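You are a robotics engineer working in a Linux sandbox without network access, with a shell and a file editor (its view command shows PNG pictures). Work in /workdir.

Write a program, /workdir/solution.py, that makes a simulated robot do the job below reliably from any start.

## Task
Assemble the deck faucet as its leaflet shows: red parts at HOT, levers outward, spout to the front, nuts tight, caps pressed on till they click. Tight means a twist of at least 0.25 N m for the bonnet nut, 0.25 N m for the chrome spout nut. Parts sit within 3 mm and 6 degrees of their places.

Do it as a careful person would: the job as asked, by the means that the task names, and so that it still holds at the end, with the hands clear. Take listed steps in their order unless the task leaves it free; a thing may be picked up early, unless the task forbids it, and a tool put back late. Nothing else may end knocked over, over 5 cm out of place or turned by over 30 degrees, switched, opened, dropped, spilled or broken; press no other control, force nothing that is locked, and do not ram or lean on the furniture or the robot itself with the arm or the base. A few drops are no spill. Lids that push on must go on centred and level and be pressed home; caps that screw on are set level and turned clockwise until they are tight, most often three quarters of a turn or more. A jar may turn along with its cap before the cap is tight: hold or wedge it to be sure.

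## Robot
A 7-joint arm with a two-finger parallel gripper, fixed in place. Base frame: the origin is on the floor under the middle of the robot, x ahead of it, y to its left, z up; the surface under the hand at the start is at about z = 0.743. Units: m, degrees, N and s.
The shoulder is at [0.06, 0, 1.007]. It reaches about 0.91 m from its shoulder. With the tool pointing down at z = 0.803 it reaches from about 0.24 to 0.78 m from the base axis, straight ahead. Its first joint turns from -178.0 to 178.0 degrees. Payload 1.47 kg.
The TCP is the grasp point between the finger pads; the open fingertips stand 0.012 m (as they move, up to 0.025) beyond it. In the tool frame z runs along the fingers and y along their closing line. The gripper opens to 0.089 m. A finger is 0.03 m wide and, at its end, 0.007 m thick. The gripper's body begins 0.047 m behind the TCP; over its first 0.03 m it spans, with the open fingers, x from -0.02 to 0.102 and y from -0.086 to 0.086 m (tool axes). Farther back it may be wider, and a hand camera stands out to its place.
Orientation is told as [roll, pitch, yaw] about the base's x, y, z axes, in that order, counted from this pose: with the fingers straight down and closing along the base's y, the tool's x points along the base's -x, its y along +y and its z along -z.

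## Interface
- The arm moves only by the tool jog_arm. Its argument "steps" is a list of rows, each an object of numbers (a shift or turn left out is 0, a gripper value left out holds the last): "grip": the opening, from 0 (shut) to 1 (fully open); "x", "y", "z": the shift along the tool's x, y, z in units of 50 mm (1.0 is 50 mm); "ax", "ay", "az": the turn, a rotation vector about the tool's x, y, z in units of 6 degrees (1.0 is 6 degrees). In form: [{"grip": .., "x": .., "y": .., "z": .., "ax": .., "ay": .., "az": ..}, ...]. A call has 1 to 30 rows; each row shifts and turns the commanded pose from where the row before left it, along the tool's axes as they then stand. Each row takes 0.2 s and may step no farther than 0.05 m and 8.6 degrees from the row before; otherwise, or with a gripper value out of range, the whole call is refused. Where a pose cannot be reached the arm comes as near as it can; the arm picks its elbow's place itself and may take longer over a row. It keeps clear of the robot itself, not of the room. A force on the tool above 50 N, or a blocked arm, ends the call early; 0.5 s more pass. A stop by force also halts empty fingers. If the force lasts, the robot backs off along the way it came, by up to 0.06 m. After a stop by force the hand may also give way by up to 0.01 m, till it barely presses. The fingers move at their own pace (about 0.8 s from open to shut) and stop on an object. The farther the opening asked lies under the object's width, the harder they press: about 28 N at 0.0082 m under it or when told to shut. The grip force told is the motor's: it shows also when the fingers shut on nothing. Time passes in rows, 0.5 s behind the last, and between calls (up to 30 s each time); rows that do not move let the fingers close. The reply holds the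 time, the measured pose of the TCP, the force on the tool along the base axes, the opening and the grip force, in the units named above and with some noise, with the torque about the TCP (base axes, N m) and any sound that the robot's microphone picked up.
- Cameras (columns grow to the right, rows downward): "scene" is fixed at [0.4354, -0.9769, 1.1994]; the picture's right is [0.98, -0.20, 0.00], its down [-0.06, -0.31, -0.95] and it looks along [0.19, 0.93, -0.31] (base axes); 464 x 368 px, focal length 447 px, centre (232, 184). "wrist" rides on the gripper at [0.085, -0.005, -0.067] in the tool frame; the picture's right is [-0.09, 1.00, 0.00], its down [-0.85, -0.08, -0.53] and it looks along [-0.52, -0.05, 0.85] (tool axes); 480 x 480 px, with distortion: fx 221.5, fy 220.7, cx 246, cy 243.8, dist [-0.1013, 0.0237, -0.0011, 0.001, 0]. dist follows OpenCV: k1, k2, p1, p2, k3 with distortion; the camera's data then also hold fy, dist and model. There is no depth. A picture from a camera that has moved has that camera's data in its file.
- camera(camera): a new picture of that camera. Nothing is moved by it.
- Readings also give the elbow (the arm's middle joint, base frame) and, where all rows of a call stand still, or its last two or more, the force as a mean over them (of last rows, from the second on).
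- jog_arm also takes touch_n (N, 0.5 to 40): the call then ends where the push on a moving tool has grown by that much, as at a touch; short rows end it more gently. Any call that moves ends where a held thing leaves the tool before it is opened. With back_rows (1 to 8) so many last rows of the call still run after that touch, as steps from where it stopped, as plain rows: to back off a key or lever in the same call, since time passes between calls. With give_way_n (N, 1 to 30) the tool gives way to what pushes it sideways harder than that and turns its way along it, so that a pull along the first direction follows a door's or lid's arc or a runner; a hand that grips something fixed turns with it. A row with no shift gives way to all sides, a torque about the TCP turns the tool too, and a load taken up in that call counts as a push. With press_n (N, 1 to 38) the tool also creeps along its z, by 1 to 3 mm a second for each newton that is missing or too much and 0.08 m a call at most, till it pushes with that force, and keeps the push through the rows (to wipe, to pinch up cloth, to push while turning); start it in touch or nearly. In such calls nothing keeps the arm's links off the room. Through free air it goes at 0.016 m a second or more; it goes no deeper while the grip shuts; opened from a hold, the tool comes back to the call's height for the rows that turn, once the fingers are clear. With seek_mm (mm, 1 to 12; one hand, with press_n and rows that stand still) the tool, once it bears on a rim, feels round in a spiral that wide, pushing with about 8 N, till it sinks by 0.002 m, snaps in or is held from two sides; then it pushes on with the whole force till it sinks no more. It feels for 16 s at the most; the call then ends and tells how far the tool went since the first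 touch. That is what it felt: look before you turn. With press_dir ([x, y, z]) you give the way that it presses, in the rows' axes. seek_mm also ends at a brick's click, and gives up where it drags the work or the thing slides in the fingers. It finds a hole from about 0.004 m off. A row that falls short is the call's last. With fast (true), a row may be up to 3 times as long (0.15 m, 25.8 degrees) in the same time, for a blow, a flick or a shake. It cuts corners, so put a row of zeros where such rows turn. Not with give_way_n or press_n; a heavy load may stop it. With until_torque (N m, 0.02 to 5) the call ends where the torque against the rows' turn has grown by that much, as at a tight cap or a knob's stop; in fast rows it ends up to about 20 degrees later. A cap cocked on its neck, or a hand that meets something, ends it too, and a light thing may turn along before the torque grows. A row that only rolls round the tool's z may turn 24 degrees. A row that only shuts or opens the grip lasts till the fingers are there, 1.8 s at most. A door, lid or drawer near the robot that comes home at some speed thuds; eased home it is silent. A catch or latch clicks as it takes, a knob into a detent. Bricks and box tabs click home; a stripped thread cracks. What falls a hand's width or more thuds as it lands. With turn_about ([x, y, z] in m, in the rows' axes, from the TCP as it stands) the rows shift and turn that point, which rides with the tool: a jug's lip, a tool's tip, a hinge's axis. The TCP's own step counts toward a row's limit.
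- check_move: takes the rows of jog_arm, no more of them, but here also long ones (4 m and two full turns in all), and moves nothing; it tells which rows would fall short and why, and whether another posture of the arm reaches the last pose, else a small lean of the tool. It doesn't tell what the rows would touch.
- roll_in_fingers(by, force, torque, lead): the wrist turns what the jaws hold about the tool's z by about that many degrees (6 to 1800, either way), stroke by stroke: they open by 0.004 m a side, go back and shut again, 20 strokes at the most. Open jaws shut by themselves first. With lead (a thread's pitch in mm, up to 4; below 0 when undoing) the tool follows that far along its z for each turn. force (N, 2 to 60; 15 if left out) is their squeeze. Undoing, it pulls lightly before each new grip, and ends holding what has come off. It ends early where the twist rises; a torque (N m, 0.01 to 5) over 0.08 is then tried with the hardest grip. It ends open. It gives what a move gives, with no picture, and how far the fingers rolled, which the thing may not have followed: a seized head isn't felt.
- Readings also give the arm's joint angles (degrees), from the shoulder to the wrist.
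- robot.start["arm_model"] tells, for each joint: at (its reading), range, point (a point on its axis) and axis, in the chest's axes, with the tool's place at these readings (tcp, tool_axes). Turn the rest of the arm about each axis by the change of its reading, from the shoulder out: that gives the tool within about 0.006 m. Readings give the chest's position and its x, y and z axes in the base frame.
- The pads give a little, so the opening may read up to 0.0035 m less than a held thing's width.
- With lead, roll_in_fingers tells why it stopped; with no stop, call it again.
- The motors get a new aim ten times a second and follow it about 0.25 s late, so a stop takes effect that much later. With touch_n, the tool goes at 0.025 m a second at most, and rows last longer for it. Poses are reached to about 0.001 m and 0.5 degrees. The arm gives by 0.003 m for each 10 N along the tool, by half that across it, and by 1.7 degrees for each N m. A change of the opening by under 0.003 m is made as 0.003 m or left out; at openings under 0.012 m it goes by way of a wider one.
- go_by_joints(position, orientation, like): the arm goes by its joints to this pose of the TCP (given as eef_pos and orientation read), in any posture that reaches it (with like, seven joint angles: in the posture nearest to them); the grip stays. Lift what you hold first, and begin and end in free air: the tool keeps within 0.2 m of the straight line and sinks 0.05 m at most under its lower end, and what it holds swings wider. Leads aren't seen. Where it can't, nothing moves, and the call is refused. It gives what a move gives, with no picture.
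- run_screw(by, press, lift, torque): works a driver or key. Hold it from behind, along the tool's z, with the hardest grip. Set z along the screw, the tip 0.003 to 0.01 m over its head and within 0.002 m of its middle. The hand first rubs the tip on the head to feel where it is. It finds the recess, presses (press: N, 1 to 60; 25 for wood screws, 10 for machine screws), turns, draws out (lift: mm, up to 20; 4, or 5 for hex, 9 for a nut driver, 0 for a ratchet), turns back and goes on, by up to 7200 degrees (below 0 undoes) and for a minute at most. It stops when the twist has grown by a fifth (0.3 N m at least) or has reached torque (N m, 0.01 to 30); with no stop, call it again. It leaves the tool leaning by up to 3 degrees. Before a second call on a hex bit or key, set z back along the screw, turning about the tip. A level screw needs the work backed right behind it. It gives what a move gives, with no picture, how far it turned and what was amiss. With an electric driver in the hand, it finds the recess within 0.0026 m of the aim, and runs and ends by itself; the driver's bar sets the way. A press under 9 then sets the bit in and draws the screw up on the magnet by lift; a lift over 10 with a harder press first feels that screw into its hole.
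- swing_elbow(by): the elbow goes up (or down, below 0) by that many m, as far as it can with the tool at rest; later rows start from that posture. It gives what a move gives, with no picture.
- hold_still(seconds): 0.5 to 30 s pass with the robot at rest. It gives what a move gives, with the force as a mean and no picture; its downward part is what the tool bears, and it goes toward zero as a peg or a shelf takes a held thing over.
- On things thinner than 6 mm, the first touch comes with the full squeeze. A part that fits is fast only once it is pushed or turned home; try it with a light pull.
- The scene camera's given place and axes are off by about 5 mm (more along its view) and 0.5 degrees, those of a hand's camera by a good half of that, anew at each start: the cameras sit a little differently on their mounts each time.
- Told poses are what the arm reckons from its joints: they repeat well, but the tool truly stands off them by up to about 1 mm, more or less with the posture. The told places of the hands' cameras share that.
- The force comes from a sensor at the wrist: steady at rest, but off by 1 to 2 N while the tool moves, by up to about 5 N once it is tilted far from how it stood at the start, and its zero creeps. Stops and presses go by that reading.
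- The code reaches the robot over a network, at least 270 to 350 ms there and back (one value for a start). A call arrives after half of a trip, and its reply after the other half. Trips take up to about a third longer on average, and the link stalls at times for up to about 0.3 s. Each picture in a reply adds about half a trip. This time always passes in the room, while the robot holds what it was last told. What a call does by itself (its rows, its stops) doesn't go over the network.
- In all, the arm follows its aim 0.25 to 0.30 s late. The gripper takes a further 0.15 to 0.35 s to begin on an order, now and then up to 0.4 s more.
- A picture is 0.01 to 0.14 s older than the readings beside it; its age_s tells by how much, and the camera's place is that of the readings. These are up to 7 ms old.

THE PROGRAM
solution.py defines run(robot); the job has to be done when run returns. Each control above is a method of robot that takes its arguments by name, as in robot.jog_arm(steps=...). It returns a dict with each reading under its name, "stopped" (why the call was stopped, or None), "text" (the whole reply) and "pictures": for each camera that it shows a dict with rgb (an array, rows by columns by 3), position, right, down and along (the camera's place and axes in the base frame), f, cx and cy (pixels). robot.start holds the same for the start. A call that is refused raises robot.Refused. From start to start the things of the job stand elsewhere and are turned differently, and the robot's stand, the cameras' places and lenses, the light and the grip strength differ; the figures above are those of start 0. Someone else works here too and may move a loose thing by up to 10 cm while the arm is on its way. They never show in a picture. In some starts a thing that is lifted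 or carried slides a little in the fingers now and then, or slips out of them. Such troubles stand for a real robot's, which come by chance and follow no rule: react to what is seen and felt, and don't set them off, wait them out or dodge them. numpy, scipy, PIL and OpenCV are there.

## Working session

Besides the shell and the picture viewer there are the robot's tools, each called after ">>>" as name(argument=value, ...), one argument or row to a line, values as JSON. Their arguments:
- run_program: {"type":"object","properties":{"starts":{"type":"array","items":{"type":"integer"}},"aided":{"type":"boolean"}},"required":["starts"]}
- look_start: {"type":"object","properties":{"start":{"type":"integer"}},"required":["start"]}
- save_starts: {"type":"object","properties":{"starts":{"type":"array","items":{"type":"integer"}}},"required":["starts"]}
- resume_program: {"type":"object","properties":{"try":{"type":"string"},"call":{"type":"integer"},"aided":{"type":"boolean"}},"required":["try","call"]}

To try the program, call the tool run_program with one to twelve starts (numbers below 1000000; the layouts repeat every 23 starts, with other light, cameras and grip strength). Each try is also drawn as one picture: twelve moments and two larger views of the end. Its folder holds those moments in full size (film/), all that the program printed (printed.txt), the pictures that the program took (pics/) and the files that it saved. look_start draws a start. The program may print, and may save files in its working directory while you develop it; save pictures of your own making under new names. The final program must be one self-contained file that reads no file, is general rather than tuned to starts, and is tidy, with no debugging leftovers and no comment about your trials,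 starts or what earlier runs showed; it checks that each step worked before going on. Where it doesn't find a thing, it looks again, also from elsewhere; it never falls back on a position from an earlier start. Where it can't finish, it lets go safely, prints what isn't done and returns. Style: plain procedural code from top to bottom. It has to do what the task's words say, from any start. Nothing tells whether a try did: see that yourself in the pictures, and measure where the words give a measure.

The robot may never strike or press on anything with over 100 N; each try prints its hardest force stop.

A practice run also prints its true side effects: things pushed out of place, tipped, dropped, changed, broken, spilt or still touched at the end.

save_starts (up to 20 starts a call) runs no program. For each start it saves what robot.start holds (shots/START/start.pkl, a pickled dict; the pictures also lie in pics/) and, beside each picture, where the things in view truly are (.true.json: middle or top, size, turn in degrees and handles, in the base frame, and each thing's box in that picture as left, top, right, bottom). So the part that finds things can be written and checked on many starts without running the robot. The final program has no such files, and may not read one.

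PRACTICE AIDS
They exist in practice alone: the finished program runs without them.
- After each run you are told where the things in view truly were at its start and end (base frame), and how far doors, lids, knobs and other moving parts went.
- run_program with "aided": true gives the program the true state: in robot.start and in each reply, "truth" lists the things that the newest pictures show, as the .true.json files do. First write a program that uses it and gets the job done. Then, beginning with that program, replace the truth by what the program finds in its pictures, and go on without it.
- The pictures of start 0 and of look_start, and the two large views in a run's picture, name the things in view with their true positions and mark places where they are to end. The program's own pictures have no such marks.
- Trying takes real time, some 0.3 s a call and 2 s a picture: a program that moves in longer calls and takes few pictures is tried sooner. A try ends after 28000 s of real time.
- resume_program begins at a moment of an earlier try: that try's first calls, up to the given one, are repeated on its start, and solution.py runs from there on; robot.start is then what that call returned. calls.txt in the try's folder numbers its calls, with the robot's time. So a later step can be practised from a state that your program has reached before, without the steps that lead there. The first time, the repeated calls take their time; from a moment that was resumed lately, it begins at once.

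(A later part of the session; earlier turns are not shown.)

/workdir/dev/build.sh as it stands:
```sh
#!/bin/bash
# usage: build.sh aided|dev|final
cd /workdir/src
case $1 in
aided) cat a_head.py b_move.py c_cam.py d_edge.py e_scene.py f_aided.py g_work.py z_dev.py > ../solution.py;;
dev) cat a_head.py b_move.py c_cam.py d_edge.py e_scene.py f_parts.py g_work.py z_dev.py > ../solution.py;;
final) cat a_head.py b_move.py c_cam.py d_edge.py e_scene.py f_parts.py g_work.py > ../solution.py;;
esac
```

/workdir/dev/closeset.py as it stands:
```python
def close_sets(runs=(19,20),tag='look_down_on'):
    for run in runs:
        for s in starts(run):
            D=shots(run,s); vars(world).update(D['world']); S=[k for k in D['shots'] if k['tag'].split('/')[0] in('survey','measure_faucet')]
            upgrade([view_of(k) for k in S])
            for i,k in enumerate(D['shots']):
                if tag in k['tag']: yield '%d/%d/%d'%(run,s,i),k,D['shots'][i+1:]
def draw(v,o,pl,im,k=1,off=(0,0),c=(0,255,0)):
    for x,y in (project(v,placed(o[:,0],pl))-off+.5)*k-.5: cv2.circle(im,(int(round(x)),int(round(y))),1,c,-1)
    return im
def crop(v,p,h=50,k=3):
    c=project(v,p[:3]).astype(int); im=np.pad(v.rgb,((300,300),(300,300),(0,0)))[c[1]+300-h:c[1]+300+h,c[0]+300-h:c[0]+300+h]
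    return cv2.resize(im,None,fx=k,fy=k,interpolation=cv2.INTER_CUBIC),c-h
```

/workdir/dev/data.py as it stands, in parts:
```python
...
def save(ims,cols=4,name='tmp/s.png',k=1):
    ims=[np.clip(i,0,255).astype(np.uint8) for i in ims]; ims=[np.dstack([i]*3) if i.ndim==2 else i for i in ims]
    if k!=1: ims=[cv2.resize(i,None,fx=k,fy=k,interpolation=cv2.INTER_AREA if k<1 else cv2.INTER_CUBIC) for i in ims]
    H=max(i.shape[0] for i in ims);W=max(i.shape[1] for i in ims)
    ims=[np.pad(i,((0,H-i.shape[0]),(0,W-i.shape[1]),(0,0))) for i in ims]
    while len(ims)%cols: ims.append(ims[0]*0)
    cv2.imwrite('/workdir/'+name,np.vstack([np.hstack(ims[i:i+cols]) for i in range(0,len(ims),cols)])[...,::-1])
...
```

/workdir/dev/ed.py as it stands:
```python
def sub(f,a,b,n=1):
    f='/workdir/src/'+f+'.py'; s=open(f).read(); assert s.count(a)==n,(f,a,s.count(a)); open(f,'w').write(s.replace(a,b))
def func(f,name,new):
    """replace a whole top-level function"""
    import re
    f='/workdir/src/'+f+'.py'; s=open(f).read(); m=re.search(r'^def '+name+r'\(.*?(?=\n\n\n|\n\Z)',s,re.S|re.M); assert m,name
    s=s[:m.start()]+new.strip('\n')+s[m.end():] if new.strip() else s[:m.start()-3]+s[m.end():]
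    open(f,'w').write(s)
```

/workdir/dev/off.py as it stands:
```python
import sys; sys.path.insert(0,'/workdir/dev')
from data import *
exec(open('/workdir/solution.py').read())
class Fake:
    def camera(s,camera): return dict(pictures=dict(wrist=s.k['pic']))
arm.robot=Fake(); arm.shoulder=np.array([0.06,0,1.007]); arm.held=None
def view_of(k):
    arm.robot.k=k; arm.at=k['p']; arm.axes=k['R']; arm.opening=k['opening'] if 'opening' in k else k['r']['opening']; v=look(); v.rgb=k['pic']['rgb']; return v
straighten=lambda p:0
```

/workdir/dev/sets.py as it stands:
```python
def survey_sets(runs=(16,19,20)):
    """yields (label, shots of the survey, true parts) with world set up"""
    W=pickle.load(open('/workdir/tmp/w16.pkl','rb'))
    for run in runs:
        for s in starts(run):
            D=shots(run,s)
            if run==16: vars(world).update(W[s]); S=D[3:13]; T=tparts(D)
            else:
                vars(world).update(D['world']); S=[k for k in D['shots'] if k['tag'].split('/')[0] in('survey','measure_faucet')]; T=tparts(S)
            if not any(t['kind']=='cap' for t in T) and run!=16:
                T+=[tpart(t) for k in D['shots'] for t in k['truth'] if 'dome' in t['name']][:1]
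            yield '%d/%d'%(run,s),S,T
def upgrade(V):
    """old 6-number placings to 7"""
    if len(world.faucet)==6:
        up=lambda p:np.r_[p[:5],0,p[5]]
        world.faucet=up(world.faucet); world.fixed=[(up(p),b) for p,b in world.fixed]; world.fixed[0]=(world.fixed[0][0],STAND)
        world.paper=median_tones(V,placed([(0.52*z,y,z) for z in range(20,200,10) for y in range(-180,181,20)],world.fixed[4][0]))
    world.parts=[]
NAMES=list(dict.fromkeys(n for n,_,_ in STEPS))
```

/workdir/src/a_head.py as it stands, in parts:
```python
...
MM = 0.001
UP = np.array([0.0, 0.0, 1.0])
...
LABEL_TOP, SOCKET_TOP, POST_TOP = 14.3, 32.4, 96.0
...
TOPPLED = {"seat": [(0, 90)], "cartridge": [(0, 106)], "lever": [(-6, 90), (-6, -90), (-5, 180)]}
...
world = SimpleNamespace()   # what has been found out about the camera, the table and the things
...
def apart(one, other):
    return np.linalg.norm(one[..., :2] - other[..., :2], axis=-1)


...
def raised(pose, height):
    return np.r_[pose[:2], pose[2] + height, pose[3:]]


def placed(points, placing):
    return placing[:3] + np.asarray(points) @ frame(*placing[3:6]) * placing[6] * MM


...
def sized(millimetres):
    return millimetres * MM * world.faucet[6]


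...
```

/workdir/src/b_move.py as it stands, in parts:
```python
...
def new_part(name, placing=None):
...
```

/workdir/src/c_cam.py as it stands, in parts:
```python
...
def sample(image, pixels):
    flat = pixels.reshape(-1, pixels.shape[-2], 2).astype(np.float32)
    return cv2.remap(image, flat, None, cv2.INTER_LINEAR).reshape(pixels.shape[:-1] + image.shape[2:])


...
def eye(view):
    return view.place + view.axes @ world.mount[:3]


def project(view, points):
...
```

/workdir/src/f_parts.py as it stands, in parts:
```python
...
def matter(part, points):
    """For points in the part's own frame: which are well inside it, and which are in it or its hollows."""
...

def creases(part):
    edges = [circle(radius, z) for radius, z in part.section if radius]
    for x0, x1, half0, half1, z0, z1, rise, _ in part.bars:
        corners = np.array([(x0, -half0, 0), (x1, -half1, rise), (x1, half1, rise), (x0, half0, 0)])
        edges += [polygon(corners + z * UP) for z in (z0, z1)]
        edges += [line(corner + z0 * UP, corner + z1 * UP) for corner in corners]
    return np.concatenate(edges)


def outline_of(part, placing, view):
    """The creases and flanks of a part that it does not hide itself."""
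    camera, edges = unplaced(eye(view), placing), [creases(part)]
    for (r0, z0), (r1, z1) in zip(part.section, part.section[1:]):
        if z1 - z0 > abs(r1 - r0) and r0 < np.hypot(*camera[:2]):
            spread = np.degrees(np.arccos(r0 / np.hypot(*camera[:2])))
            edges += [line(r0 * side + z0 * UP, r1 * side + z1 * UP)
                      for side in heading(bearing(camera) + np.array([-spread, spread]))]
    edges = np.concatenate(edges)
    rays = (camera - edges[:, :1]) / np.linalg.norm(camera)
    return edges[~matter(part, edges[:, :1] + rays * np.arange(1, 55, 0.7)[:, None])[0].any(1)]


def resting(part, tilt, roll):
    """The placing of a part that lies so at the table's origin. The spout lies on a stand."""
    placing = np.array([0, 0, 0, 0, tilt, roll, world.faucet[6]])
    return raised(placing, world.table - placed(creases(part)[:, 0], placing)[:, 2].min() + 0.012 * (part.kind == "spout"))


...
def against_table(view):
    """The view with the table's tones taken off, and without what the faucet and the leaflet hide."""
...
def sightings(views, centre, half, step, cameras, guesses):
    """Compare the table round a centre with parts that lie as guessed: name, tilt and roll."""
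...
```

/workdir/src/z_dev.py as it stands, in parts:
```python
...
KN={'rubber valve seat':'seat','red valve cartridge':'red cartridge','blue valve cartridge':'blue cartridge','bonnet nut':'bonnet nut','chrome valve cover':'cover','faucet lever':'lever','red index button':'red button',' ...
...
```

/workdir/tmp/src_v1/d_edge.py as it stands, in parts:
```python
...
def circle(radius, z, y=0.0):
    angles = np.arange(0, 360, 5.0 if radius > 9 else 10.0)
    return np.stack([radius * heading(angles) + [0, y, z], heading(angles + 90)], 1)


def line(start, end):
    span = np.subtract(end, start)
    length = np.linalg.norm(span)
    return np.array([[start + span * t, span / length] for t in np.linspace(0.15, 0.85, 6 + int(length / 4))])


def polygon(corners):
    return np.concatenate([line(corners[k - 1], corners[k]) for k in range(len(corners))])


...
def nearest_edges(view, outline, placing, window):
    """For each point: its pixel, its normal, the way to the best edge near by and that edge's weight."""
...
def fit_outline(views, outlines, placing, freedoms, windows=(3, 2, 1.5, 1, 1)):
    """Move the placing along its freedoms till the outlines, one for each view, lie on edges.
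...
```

View /workdir/tmp/s.png

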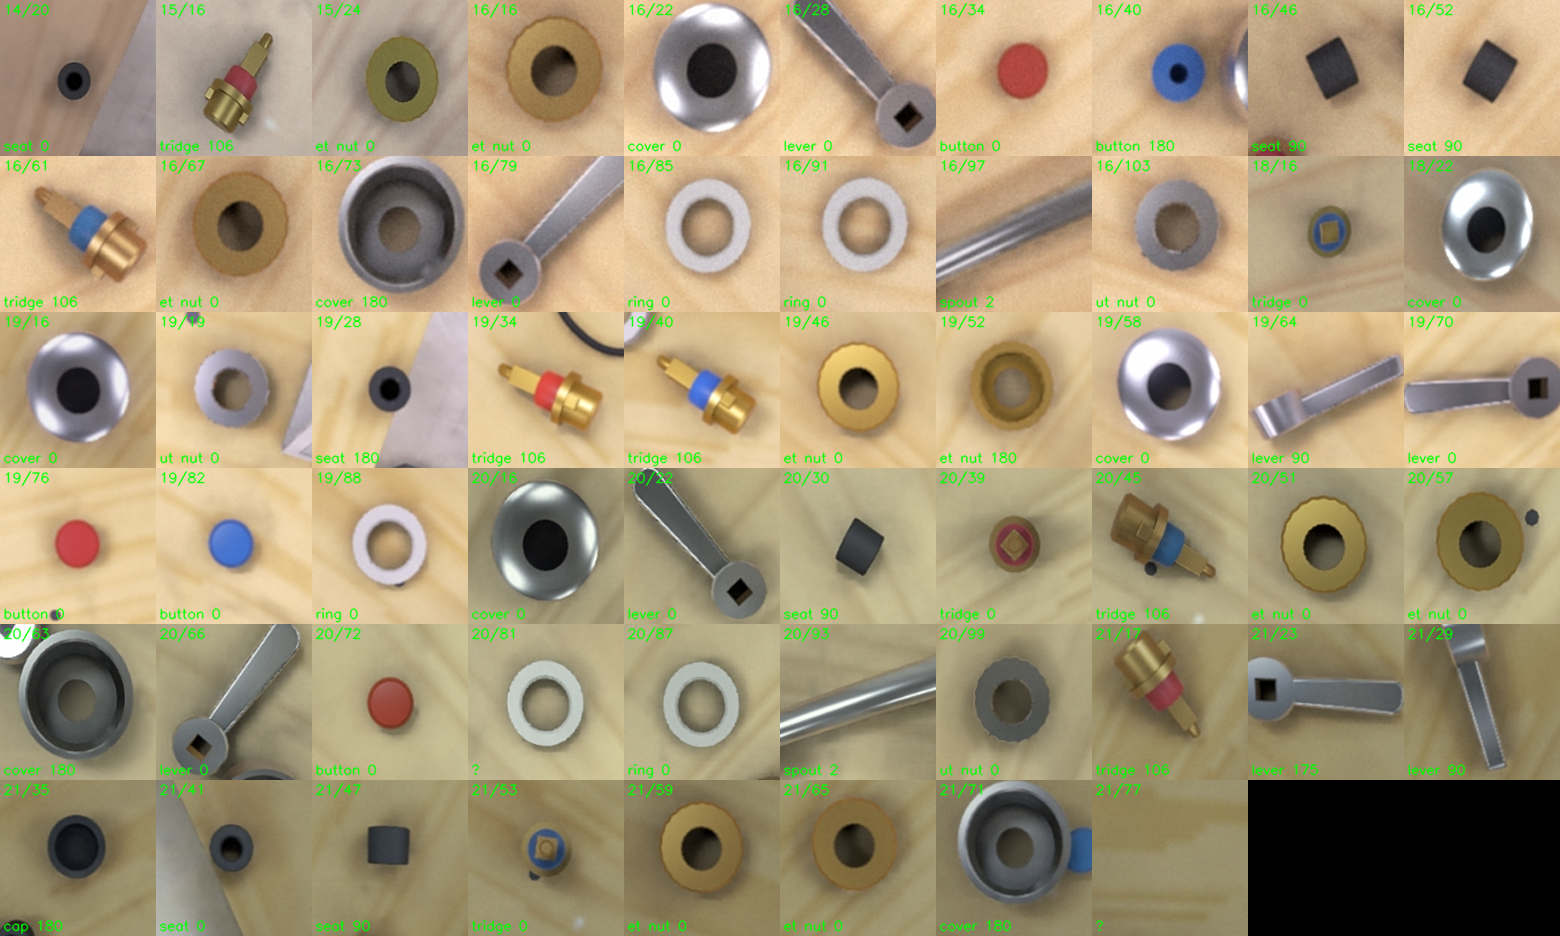

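```bash
cd /workdir && cat > tmp/e2.py <<'E'
exec(open('dev/off.py').read()); exec(open('dev/sets.py').read()); exec(open('dev/closeset.py').read())
n=0
for lab,k,rest in close_sets((20,),'reach/look_from'):
    n+=1
    if n%3!=1: continue
    v=view_of(k); c=np.r_[eye(v)[:2],world.table]
    T=[t for t in k['truth'] if t['name'] in KN and apart(np.array(t['centre']),c)<.03]
    if not T: continue
    name=KN[T[0]['name']]; kind=new_part(name).kind
    if kind not in TOPPLED: continue
    v2=view_of(rest[0])
    F=sightings([against_table(v)],c,0.036,0.002,[eye(v)-c],[(name,*w) for w in [(0,0)]+TOPPLED[kind]]); B={}
    for p in F:
        if p.placing[5] in B: continue
        p.placing,p.q=fit_outline([v],[outline_of(p,p.placing,v)],p.placing,np.diag([.003,.003,0,5,0,0,0]),(2,1.5,1))
        pl,p.q2=fit_outline([v2],[outline_of(p,p.placing,v2)],p.placing,np.diag([.001,.001,0,2,0,0,0]),(2,1.5,1))
        B[p.placing[5]]=p
    sc=lambda p:p.likeness+.5*p.q+.3*p.gain/max(x.gain for x in F)
    L=sorted(B.values(),key=lambda p:-sc(p)); ok=abs(abs(L[0].placing[5])-T[0]['tilt'])<10 or kind=='seat' and T[0]['tilt']>170 and L[0].placing[5]==0
    m=sc(L[0])-sc(L[1]) if len(L)>1 else 1
    if not ok or m<.12 or L[0].q<.3 or L[0].likeness<.75: print('OK ' if ok else 'BAD',lab,name,T[0]['tilt'],' | '.join('r%d %.2f l%.2f q%.2f/%.2f'%(p.placing[5],sc(p),p.likeness,p.q,p.q2) for p in L[:2]))
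E
python3 tmp/e2.py
```

```text
OK  20/15/16 red cartridge 106 r106 1.29 l0.86 q0.26/0.45 | r0 0.92 l0.62 q0.26/0.23
OK  20/16/28 lever 0 r0 1.43 l0.88 q0.51/0.35 | r180 1.40 l0.88 q0.49/0.38
OK  20/16/40 blue button 180 r180 1.70 l0.97 q0.85/0.64 | r0 1.68 l0.96 q0.85/0.63
OK  20/16/79 lever 0 r0 1.44 l0.91 q0.47/0.43 | r180 1.39 l0.91 q0.42/0.40
OK  20/18/16 blue cartridge 0 r0 1.17 l0.54 q0.65/0.62
OK  20/19/70 lever 0 r0 1.49 l0.90 q0.58/0.49 | r180 1.45 l0.92 q0.52/0.41
OK  20/20/22 lever 0 r0 1.46 l0.87 q0.56/0.48 | r180 1.42 l0.88 q0.54/0.45
OK  20/20/45 blue cartridge 106 r106 1.22 l0.81 q0.23/0.42
OK  20/20/66 lever 0 r0 1.45 l0.84 q0.63/0.44 | r180 1.41 l0.85 q0.55/0.42
OK  20/21/17 red cartridge 106 r106 1.21 l0.81 q0.20/0.32 | r0 0.79 l0.58 q0.16/0.11
BAD 20/21/23 lever 175 r0 1.48 l0.87 q0.62/0.53 | r180 1.43 l0.87 q0.57/0.56
OK  20/21/29 lever 90 r-90 1.41 l0.90 q0.42/0.23 | r90 1.30 l0.87 q0.30/0.25
OK  20/21/35 cap 180 r180 1.46 l0.89 q0.55/0.20 | r0 1.38 l0.85 q0.50/0.28
BAD 20/21/71 cover 180 r90 1.03 l0.70 q0.31/0.16 | r180 0.94 l0.67 q0.13/0.21
```

```bash
cd /workdir && rm -f tmp/s.png; cat > tmp/e3.py <<'E'
exec(open('dev/off.py').read()); exec(open('dev/sets.py').read()); exec(open('dev/closeset.py').read())
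ims=[]
W={'20/16/79':0,'20/21/23':180,'20/21/71':180,'20/21/35':180,'20/21/17':106,'20/21/29':-90,'20/19/52':180,'20/20/66':0}
for lab,k,rest in close_sets((20,),'reach/look_from'):
    if lab not in W: continue
    v=view_of(k); c=np.r_[eye(v)[:2],world.table]
    T=[t for t in k['truth'] if t['name'] in KN and apart(np.array(t['centre']),c)<.03]
    name=KN[T[0]['name']]; kind=new_part(name).kind
    v2=view_of(rest[0])
    p=sightings([against_table(v)],c,0.036,0.002,[eye(v)-c],[(name,*w) for w in [(0,0)]+TOPPLED[kind] if w[1]==W[lab]])[0]
    p.placing,p.q=fit_outline([v],[outline_of(p,p.placing,v)],p.placing,np.diag([.003,.003,0,5,0,0,0]),(2,1.5,1))
    for u in (v,v2):
        im,off=crop(u,c+.01*UP,65,3); ims.append(draw(u,outline_of(p,p.placing,u)[::2],p.placing,im,3,off))
save(ims,4)
E
python3 tmp/e3.py
```

```text
(no output)
```

View /workdir/tmp/s.png

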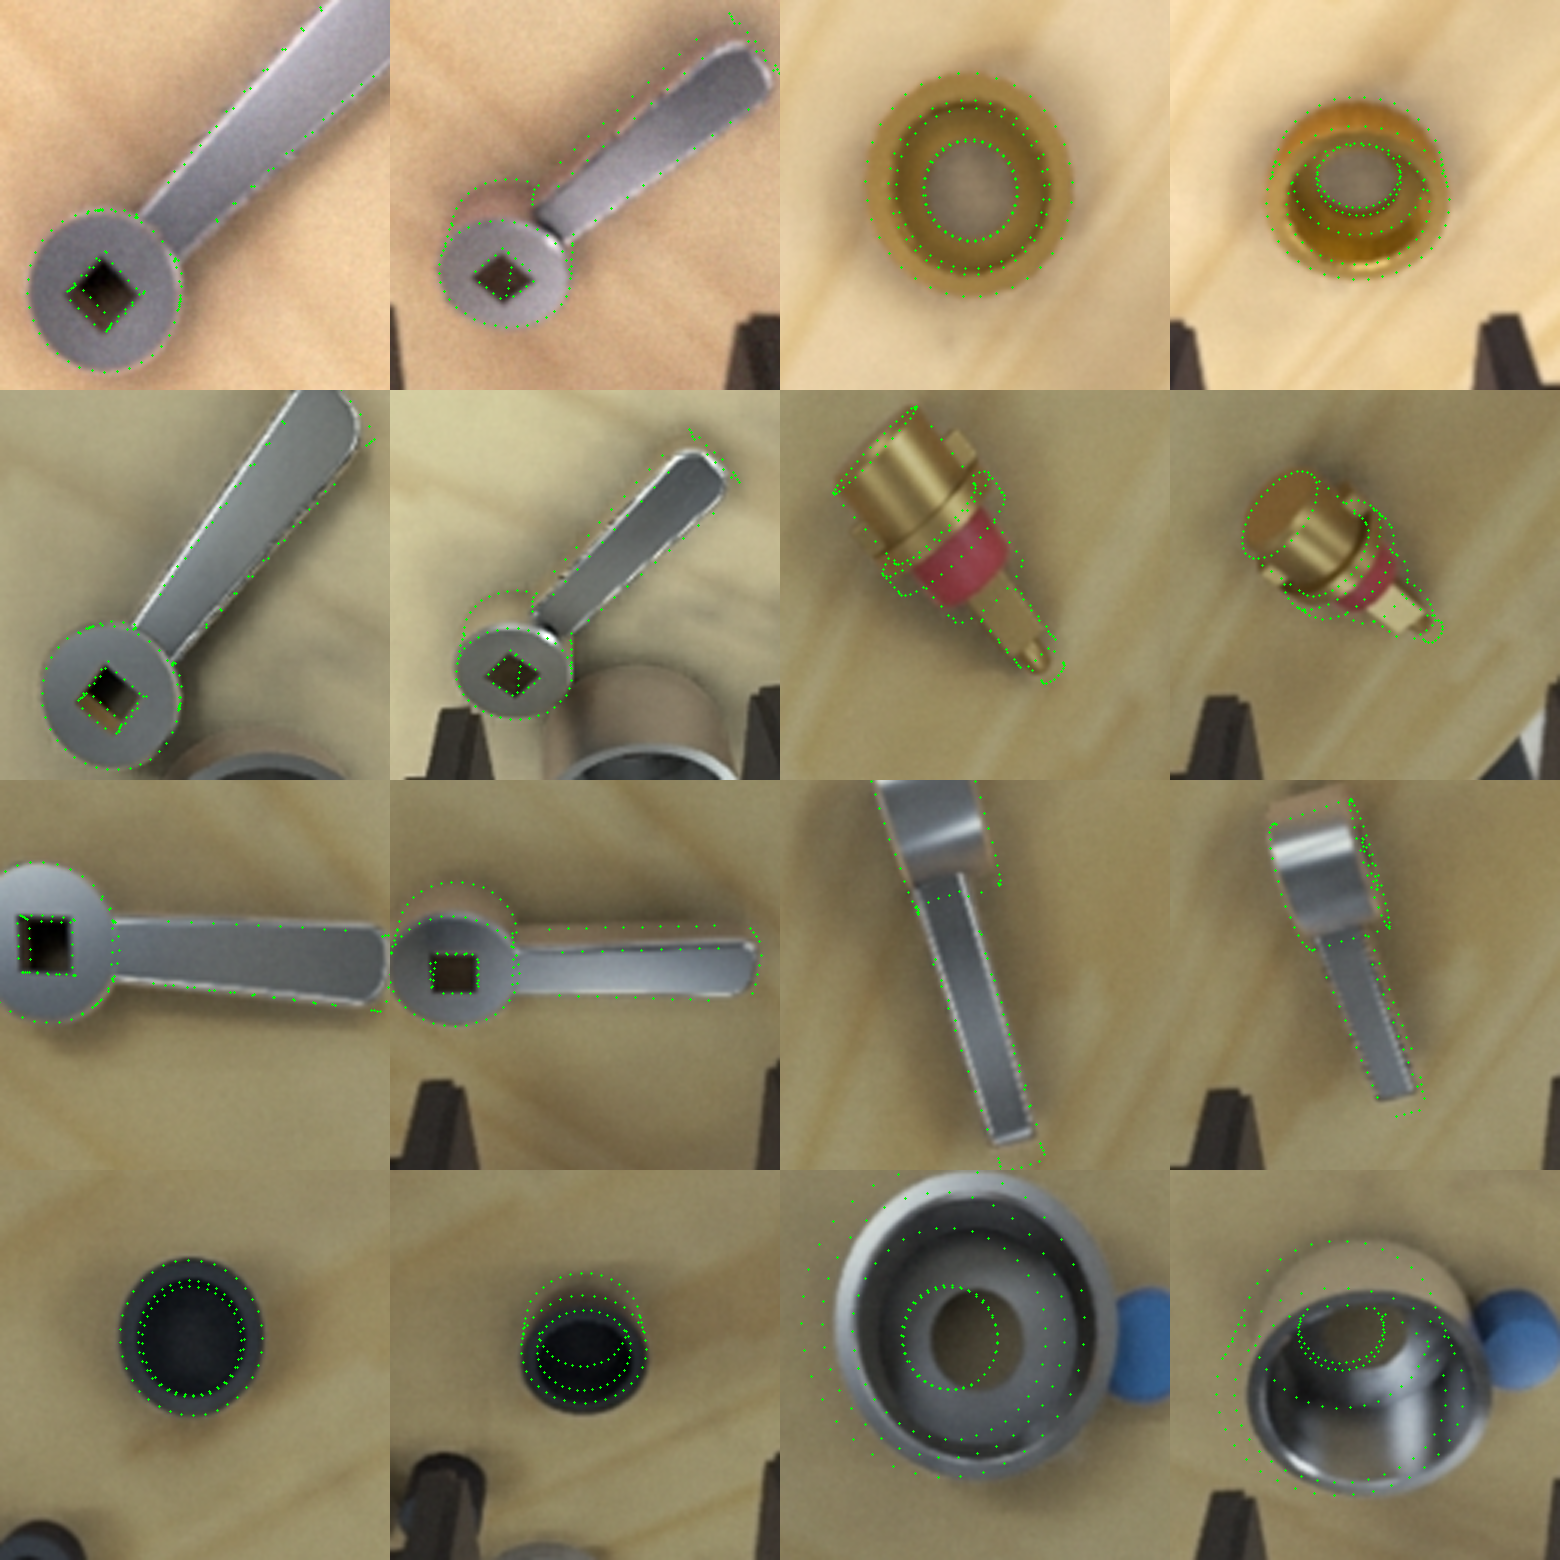

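```bash
cd /workdir && python3 - <<'E'
exec(open('dev/ed.py').read())
func('f_parts','creases','''
def creases(part):
    edges = [circle(radius, z) for radius, z in part.section if radius]
    for x0, x1, half0, half1, z0, z1, rise, _ in part.bars:
        corners = np.array([(x0, -half0, 0), (x1, -half1, rise), (x1, half1, rise), (x0, half0, 0)])
        edges += [polygon(corners + z * UP) for z in (z0, z1)]
        edges += [line(corner + z0 * UP, corner + z1 * UP) for corner in corners]
    return np.concatenate(edges)


def extremes(part, placing):
    return placed(np.vstack([creases(part)[:, 0], part.height * UP]), placing)
''')
sub('f_parts',"placed(creases(part)[:, 0], placing)","extremes(part, placing)",3)
sub('f_parts','''    return edges[~matter(part, edges[:, :1] + rays * np.arange(1, 55, 0.7)[:, None])[0].any(1)]
''','''    edges = edges[~matter(part, edges[:, :1] + rays * np.arange(1, 55, 0.7)[:, None])[0].any(1)]
    edges = edges[np.argsort(np.linalg.norm(edges[:, 0] - camera, axis=1))]
    return edges[np.unique(project(view, placed(edges[:, 0], placing)) // 3, axis=0, return_index=True)[1]]
''')
E
dev/build.sh dev; cat > tmp/e2.py <<'E'
exec(open('dev/off.py').read()); exec(open('dev/sets.py').read()); exec(open('dev/closeset.py').read())
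n=0
for lab,k,rest in close_sets((20,),'reach/look_from'):
    n+=1
    if n%3!=1: continue
    v=view_of(k); c=np.r_[eye(v)[:2],world.table]
    T=[t for t in k['truth'] if t['name'] in KN and apart(np.array(t['centre']),c)<.03]
    if not T: continue
    name=KN[T[0]['name']]; kind=new_part(name).kind
    if kind not in TOPPLED: continue
    v2=view_of(rest[0])
    F=sightings([against_table(v)],c,0.036,0.002,[eye(v)-c],[(name,*w) for w in [(0,0)]+TOPPLED[kind]]); B={}
    for p in F:
        if p.placing[5] in B: continue
        p.placing,p.q=fit_outline([v],[outline_of(p,p.placing,v)],p.placing,np.diag([.003,.003,0,5,0,0,0]),(5,4,3,2,1.5,1))
        O=[outline_of(p,p.placing,u) for u in (v,v2)]
        pl,p.q2=fit_outline([v,v2],O,p.placing,np.diag([.001,.001,.001,2,0,0,0]),(2,1.5,1))
        p.e=(p.q2-.2)*sum(map(len,O)); p.dz=(pl-p.placing)[2]*1000
        B[p.placing[5]]=p
    L=sorted(B.values(),key=lambda p:-p.e); ok=abs(abs(L[0].placing[5])-T[0]['tilt'])<10 or kind=='seat' and T[0]['tilt']>170 and L[0].placing[5]==0
    if not ok or len(L)>1 and L[1].e>.5*L[0].e or L[0].q<.3: print('OK ' if ok else 'BAD',lab,name,T[0]['tilt'],' | '.join('r%d e%.0f l%.2f q%.2f/%.2f dz%.1f'%(p.placing[5],p.e,p.likeness,p.q,p.q2,p.dz) for p in L[:2]))
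E
python3 tmp/e2.py
```

```text
OK  20/15/24 bonnet nut 0 r0 e117 l0.91 q0.79/0.74 dz-0.7 | r180 e73 l0.88 q0.43/0.41 dz-0.7
OK  20/16/28 lever 0 r0 e81 l0.88 q0.54/0.44 dz-0.2 | r180 e79 l0.88 q0.49/0.45 dz-0.9
OK  20/16/34 red button 0 r0 e38 l0.98 q0.53/0.54 dz-1.4 | r180 e35 l0.98 q0.31/0.43 dz-2.8
OK  20/16/40 blue button 180 r180 e86 l0.97 q0.82/0.75 dz0.4 | r0 e59 l0.96 q0.81/0.71 dz1.7
BAD 20/16/79 lever 0 r180 e87 l0.91 q0.45/0.46 dz-1.3 | r0 e82 l0.91 q0.49/0.45 dz0.3
OK  20/19/70 lever 0 r0 e111 l0.90 q0.59/0.56 dz-0.5 | r180 e88 l0.92 q0.52/0.49 dz-2.4
OK  20/19/76 red button 0 r0 e41 l0.97 q0.57/0.61 dz-1.8 | r180 e37 l0.97 q0.34/0.47 dz-3.2
OK  20/19/82 blue button 0 r0 e46 l0.98 q0.61/0.63 dz-1.2 | r180 e35 l0.98 q0.36/0.46 dz-2.5
OK  20/20/22 lever 0 r0 e104 l0.87 q0.57/0.54 dz-0.5 | r180 e102 l0.88 q0.52/0.52 dz-1.4
OK  20/20/51 bonnet nut 0 r0 e113 l0.81 q0.71/0.65 dz-0.6 | r180 e59 l0.79 q0.38/0.35 dz-0.5
OK  20/20/66 lever 0 r0 e100 l0.84 q0.61/0.54 dz-0.3 | r180 e91 l0.85 q0.52/0.50 dz-1.7
OK  20/20/72 red button 0 r0 e47 l0.96 q0.64/0.65 dz-1.7 | r180 e37 l0.96 q0.40/0.48 dz-2.5
OK  20/21/23 lever 175 r180 e113 l0.87 q0.59/0.56 dz-0.9 | r0 e111 l0.87 q0.64/0.57 dz0.9
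BAD 20/21/71 cover 180 r0 e23 l0.67 q0.32/0.28 dz0.4 | r180 e23 l0.67 q0.26/0.25 dz-0.7
```

```bash
cd /workdir && rm -f tmp/s.png; cat > tmp/e4.py <<'E'
exec(open('dev/off.py').read()); exec(open('dev/sets.py').read()); exec(open('dev/closeset.py').read())
ims=[]
for lab,k,rest in close_sets((19,),'check_fitted'):
    v=view_of(k); n,pl=k['part']; p=new_part(n,np.r_[pl[:5],0,pl[5]])
    def q(dz):
        P=raised(p.placing,dz*MM); o=outline_of(p,P,v); o=o[placed(o[:,0],P)[:,2]>world.faucet[2]+sized(SOCKET_TOP if p.kind=='cartridge' else 17)]
        f,s=fit_outline([v],[o],P,np.diag([.0002,.0002,.0005,1,0,0,0]),(1.5,1)); return s,(f-p.placing)[2]*1000
    Q=np.array([q(dz) for dz in np.arange(-14,30,1.5)]); b=Q[:,0].argmax(); o=Q[abs(Q[:,1]-Q[b,1])>3]; o=o[o[:,0].argmax()]
    print(lab,n,'best %.2f at %.1f'%tuple(Q[b]),'next %.2f at %.1f'%tuple(o),end='; ')
    if lab.startswith('19/2/'):
        P=raised(p.placing,Q[b,1]*MM); im,off=crop(v,P[:3]+p.height*.0006*UP,65,2.3); ims.append(draw(v,outline_of(p,P,v),P,im,2.3,off))
save(ims,5)
E
python3 tmp/e4.py
```

```text
Traceback (most recent call last):
  File "/workdir/tmp/e4.py", line 8, in <module>
    Q=np.array([q(dz) for dz in np.arange(-14,30,1.5)]); b=Q[:,0].argmax(); o=Q[abs(Q[:,1]-Q[b,1])>3]; o=o[o[:,0].argmax()]
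                ~^^^^
  File "/workdir/tmp/e4.py", line 7, in q
    f,s=fit_outline([v],[o],P,np.diag([.0002,.0002,.0005,1,0,0,0]),(1.5,1)); return s,(f-p.placing)[2]*1000
        ~~~~~~~~~~~^^^^^^^^^^^^^^^^^^^^^^^^^^^^^^^^^^^^^^^^^^^^^^^^^^^^^^^^
  File "<string>", line 510, in fit_outline
  File "<string>", line 490, in nearest_edges
  File "<string>", line 364, in sample
cv2.error: OpenCV(4.12.0) /io/opencv/modules/imgproc/src/imgwarp.cpp:1703: error: (-215:Assertion failed) !_map1.empty() in function 'remap'
```

View /workdir/tmp/s.png

```text
The path /workdir/tmp/s.png does not exist. Please provide a valid path.
```

```bash
cd /workdir && rm -f tmp/s.png; sed -i 's/^        f,s=fit_outline/        if len(o)<5: return 0,dz\n        f,s=fit_outline/' tmp/e4.py; python3 tmp/e4.py
```

```text
19/2/46 seat best 0.38 at 13.8 next 0.29 at 21.8; 19/2/51 seat best 0.36 at 13.6 next 0.31 at 21.7; 19/2/56 red cartridge best 0.41 at -0.4 next 0.35 at 26.0; 19/2/62 blue cartridge best 0.36 at 1.2 next 0.33 at 5.0; 19/2/67 bonnet nut best 0.25 at -4.9 next 0.22 at -0.9; 19/2/72 bonnet nut best 0.43 at -6.4 next 0.33 at -2.3; 19/2/77 cover best 0.51 at 0.5 next 0.28 at 3.5; 19/2/82 cover best 0.47 at 0.7 next 0.29 at 4.4; 19/2/87 lever best 0.60 at -0.5 next 0.35 at -6.7; 19/2/92 lever best 0.51 at 1.6 next 0.30 at -3.2; 19/2/97 red button best 0.42 at -3.5 next 0.41 at -8.1; 19/2/102 blue button best 0.41 at -8.2 next 0.39 at -3.9; 19/2/107 ring best 0.38 at 1.1 next 0.34 at -7.6; 19/2/112 spout best 0.31 at 0.0 next 0.28 at 16.4; 19/2/117 ring best 0.38 at 1.4 next 0.34 at -1.7; 19/5/43 seat best 0.40 at 12.7 next 0.28 at 28.9; 19/5/48 seat best 0.43 at 12.7 next 0.25 at 28.2; 19/5/63 red cartridge best 0.47 at -1.9 next 0.31 at -12.6; 19/6/26 seat best 0.44 at 13.0 next 0.31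 at 29.0; 19/6/31 seat best 0.45 at 13.0 next 0.30 at 29.2; 19/6/36 red cartridge best 0.51 at -2.0 next 0.31 at -6.3; 19/13/29 seat best 0.38 at 13.1 next 0.25 at 20.4; 19/13/34 seat best 0.41 at 12.9 next 0.33 at 20.4; 19/13/39 red cartridge best 0.52 at -1.7 next 0.31 at -14.2; 19/13/44 blue cartridge best 0.50 at -2.0 next 0.37 at -14.1; 19/13/49 bonnet nut best 0.46 at -5.2 next 0.37 at -2.1; 
```

View /workdir/tmp/s.png

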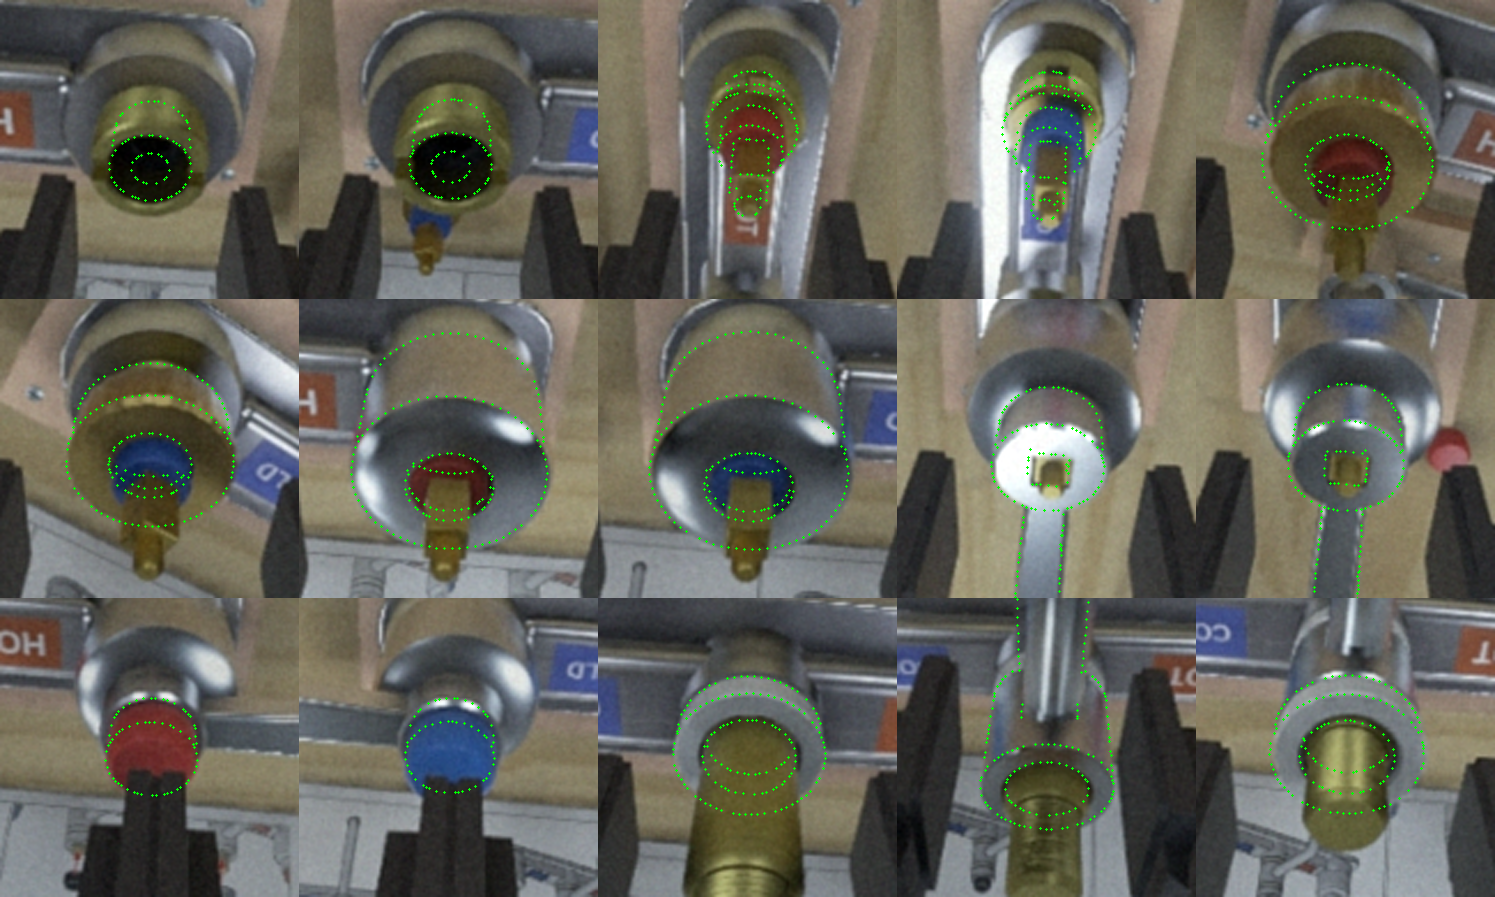

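```bash
cd /workdir && cat > tmp/a.py <<'E'
exec(open('dev/off.py').read()); exec(open('dev/sets.py').read()); exec(open('dev/closeset.py').read())
R={}; Q={}; J=[]
def junction(v,f,z):
    xs=np.arange(8,19,.5); pts=np.array([[(x,y,z) for x in xs] for y in (-3,-1.5,0,1.5,3)]); t=sample(v.tones,project(v,placed(pts,f))).mean(0)
    return np.linalg.norm(t[4:]+t[:-4]-2*t[2:-2],axis=1).max().round(2)
for lab,k,rest in close_sets():
    v=view_of(k); p=new_part(k['part'][0]); pl=resting(p,0,0); pl[[0,1,3]]=k['part'][1][[0,1,3]]
    f,q=fit_outline([v],[outline_of(p,pl,v)],pl,np.diag([.003,.003,0,5,0,0,0]),(4,3,2,1.5,1))
    if q<.25: continue
    Q.setdefault(p.kind,[]).append(q)
    if p.kind=='lever': J.append(junction(v,f,16))
    if eye(v)[2]-world.table>.19: continue
    for r,z in p.section:
        if r and (z>p.height*.55 or p.kind=='cartridge'):
            o=circle(r,z); px,n,w,wt=nearest_edges(v,o,f,1.5); out=project(v,placed(o[:,0]*[1+1/r,1+1/r,1],f))-px
            R.setdefault((p.kind,r,z),[]).append(np.median(w/(out*n).sum(1)))
print({k:(np.min(v).round(2),np.median(v).round(2)) for k,v in Q.items()}.__repr__().replace('np.float64','')); print(np.array(J))
print('; '.join('%s r%.1f z%.0f %+.2f±%.2f'%(*k,np.mean(v),np.std(v)) for k,v in R.items()))
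for lab,k,rest in close_sets((20,),'reach/look_from'):
    if lab!='20/21/23': continue
    v=view_of(k); c=np.r_[eye(v)[:2],world.table]
    p=sightings([against_table(v)],c,0.036,0.002,[eye(v)-c],[('lever',0,0)])[0]
    f,q=fit_outline([v],[outline_of(p,p.placing,v)],p.placing,np.diag([.003,.003,0,5,0,0,0]),(4,3,2,1.5,1)); print('upturned',junction(v,f,16))
E
python3 tmp/a.py
```

```text
{'bonnet nut': ((0.49), (0.62)), 'seat': ((0.64), (0.73)), 'ring': ((0.65), (0.75)), 'spout nut': ((0.31), (0.43)), 'lever': ((0.52), (0.59)), 'button': ((0.45), (0.57)), 'cartridge': ((0.27), (0.61)), 'cover': ((0.41), (0.61)), 'spout': ((0.46), (0.52)), 'cap': ((0.61), (0.74))}
[0.08 0.13 0.38 0.05 0.18 0.3  0.24 0.1  0.04 0.93 0.31 0.22 0.39 0.84 0.02 0.56 0.17 0.35 0.5  0.05 0.16]
bonnet nut r19.6 z15 -0.06±0.11; bonnet nut r9.7 z15 -0.39±0.04; bonnet nut r9.7 z12 -0.16±0.05; bonnet nut r15.3 z12 -0.06±0.10; ring r17.9 z8 -0.16±0.08; ring r11.0 z8 +0.15±0.10; spout nut r17.6 z12 -0.47±0.10; spout nut r8.7 z12 +0.39±0.23; seat r10.0 z16 -0.05±0.04; seat r4.7 z16 +0.17±0.11; lever r13.3 z16 -0.23±0.20; button r11.0 z11 -0.38±0.07; button r3.6 z8 -0.02±0.17; cartridge r10.0 z0 +0.67±0.21; cartridge r10.0 z16 -0.14±0.19; cartridge r13.0 z16 +0.10±0.07; cartridge r13.0 z20 -0.25±0.10; cartridge r8.7 z20 +0.78±0.11; cartridge r8.7 z31 +0.12±0.13; cartridge r3.0 z31 -0.33±0.43; cartridge r3.0 z53 +0.05±0.50; cover r22.7 z29 +0.23±0.14; cover r10.0 z32 -0.37±0.08; cover r10.0 z28 -0.13±0.09; cover r20.0 z27 +0.61±0.41; spout r17.9 z33 -0.23±0.07; spout r11.2 z33 +0.11±0.08; cap r13.2 z12 -0.19±0.08; cap r10.0 z10 -0.72±0.33
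upturned 0.02
```

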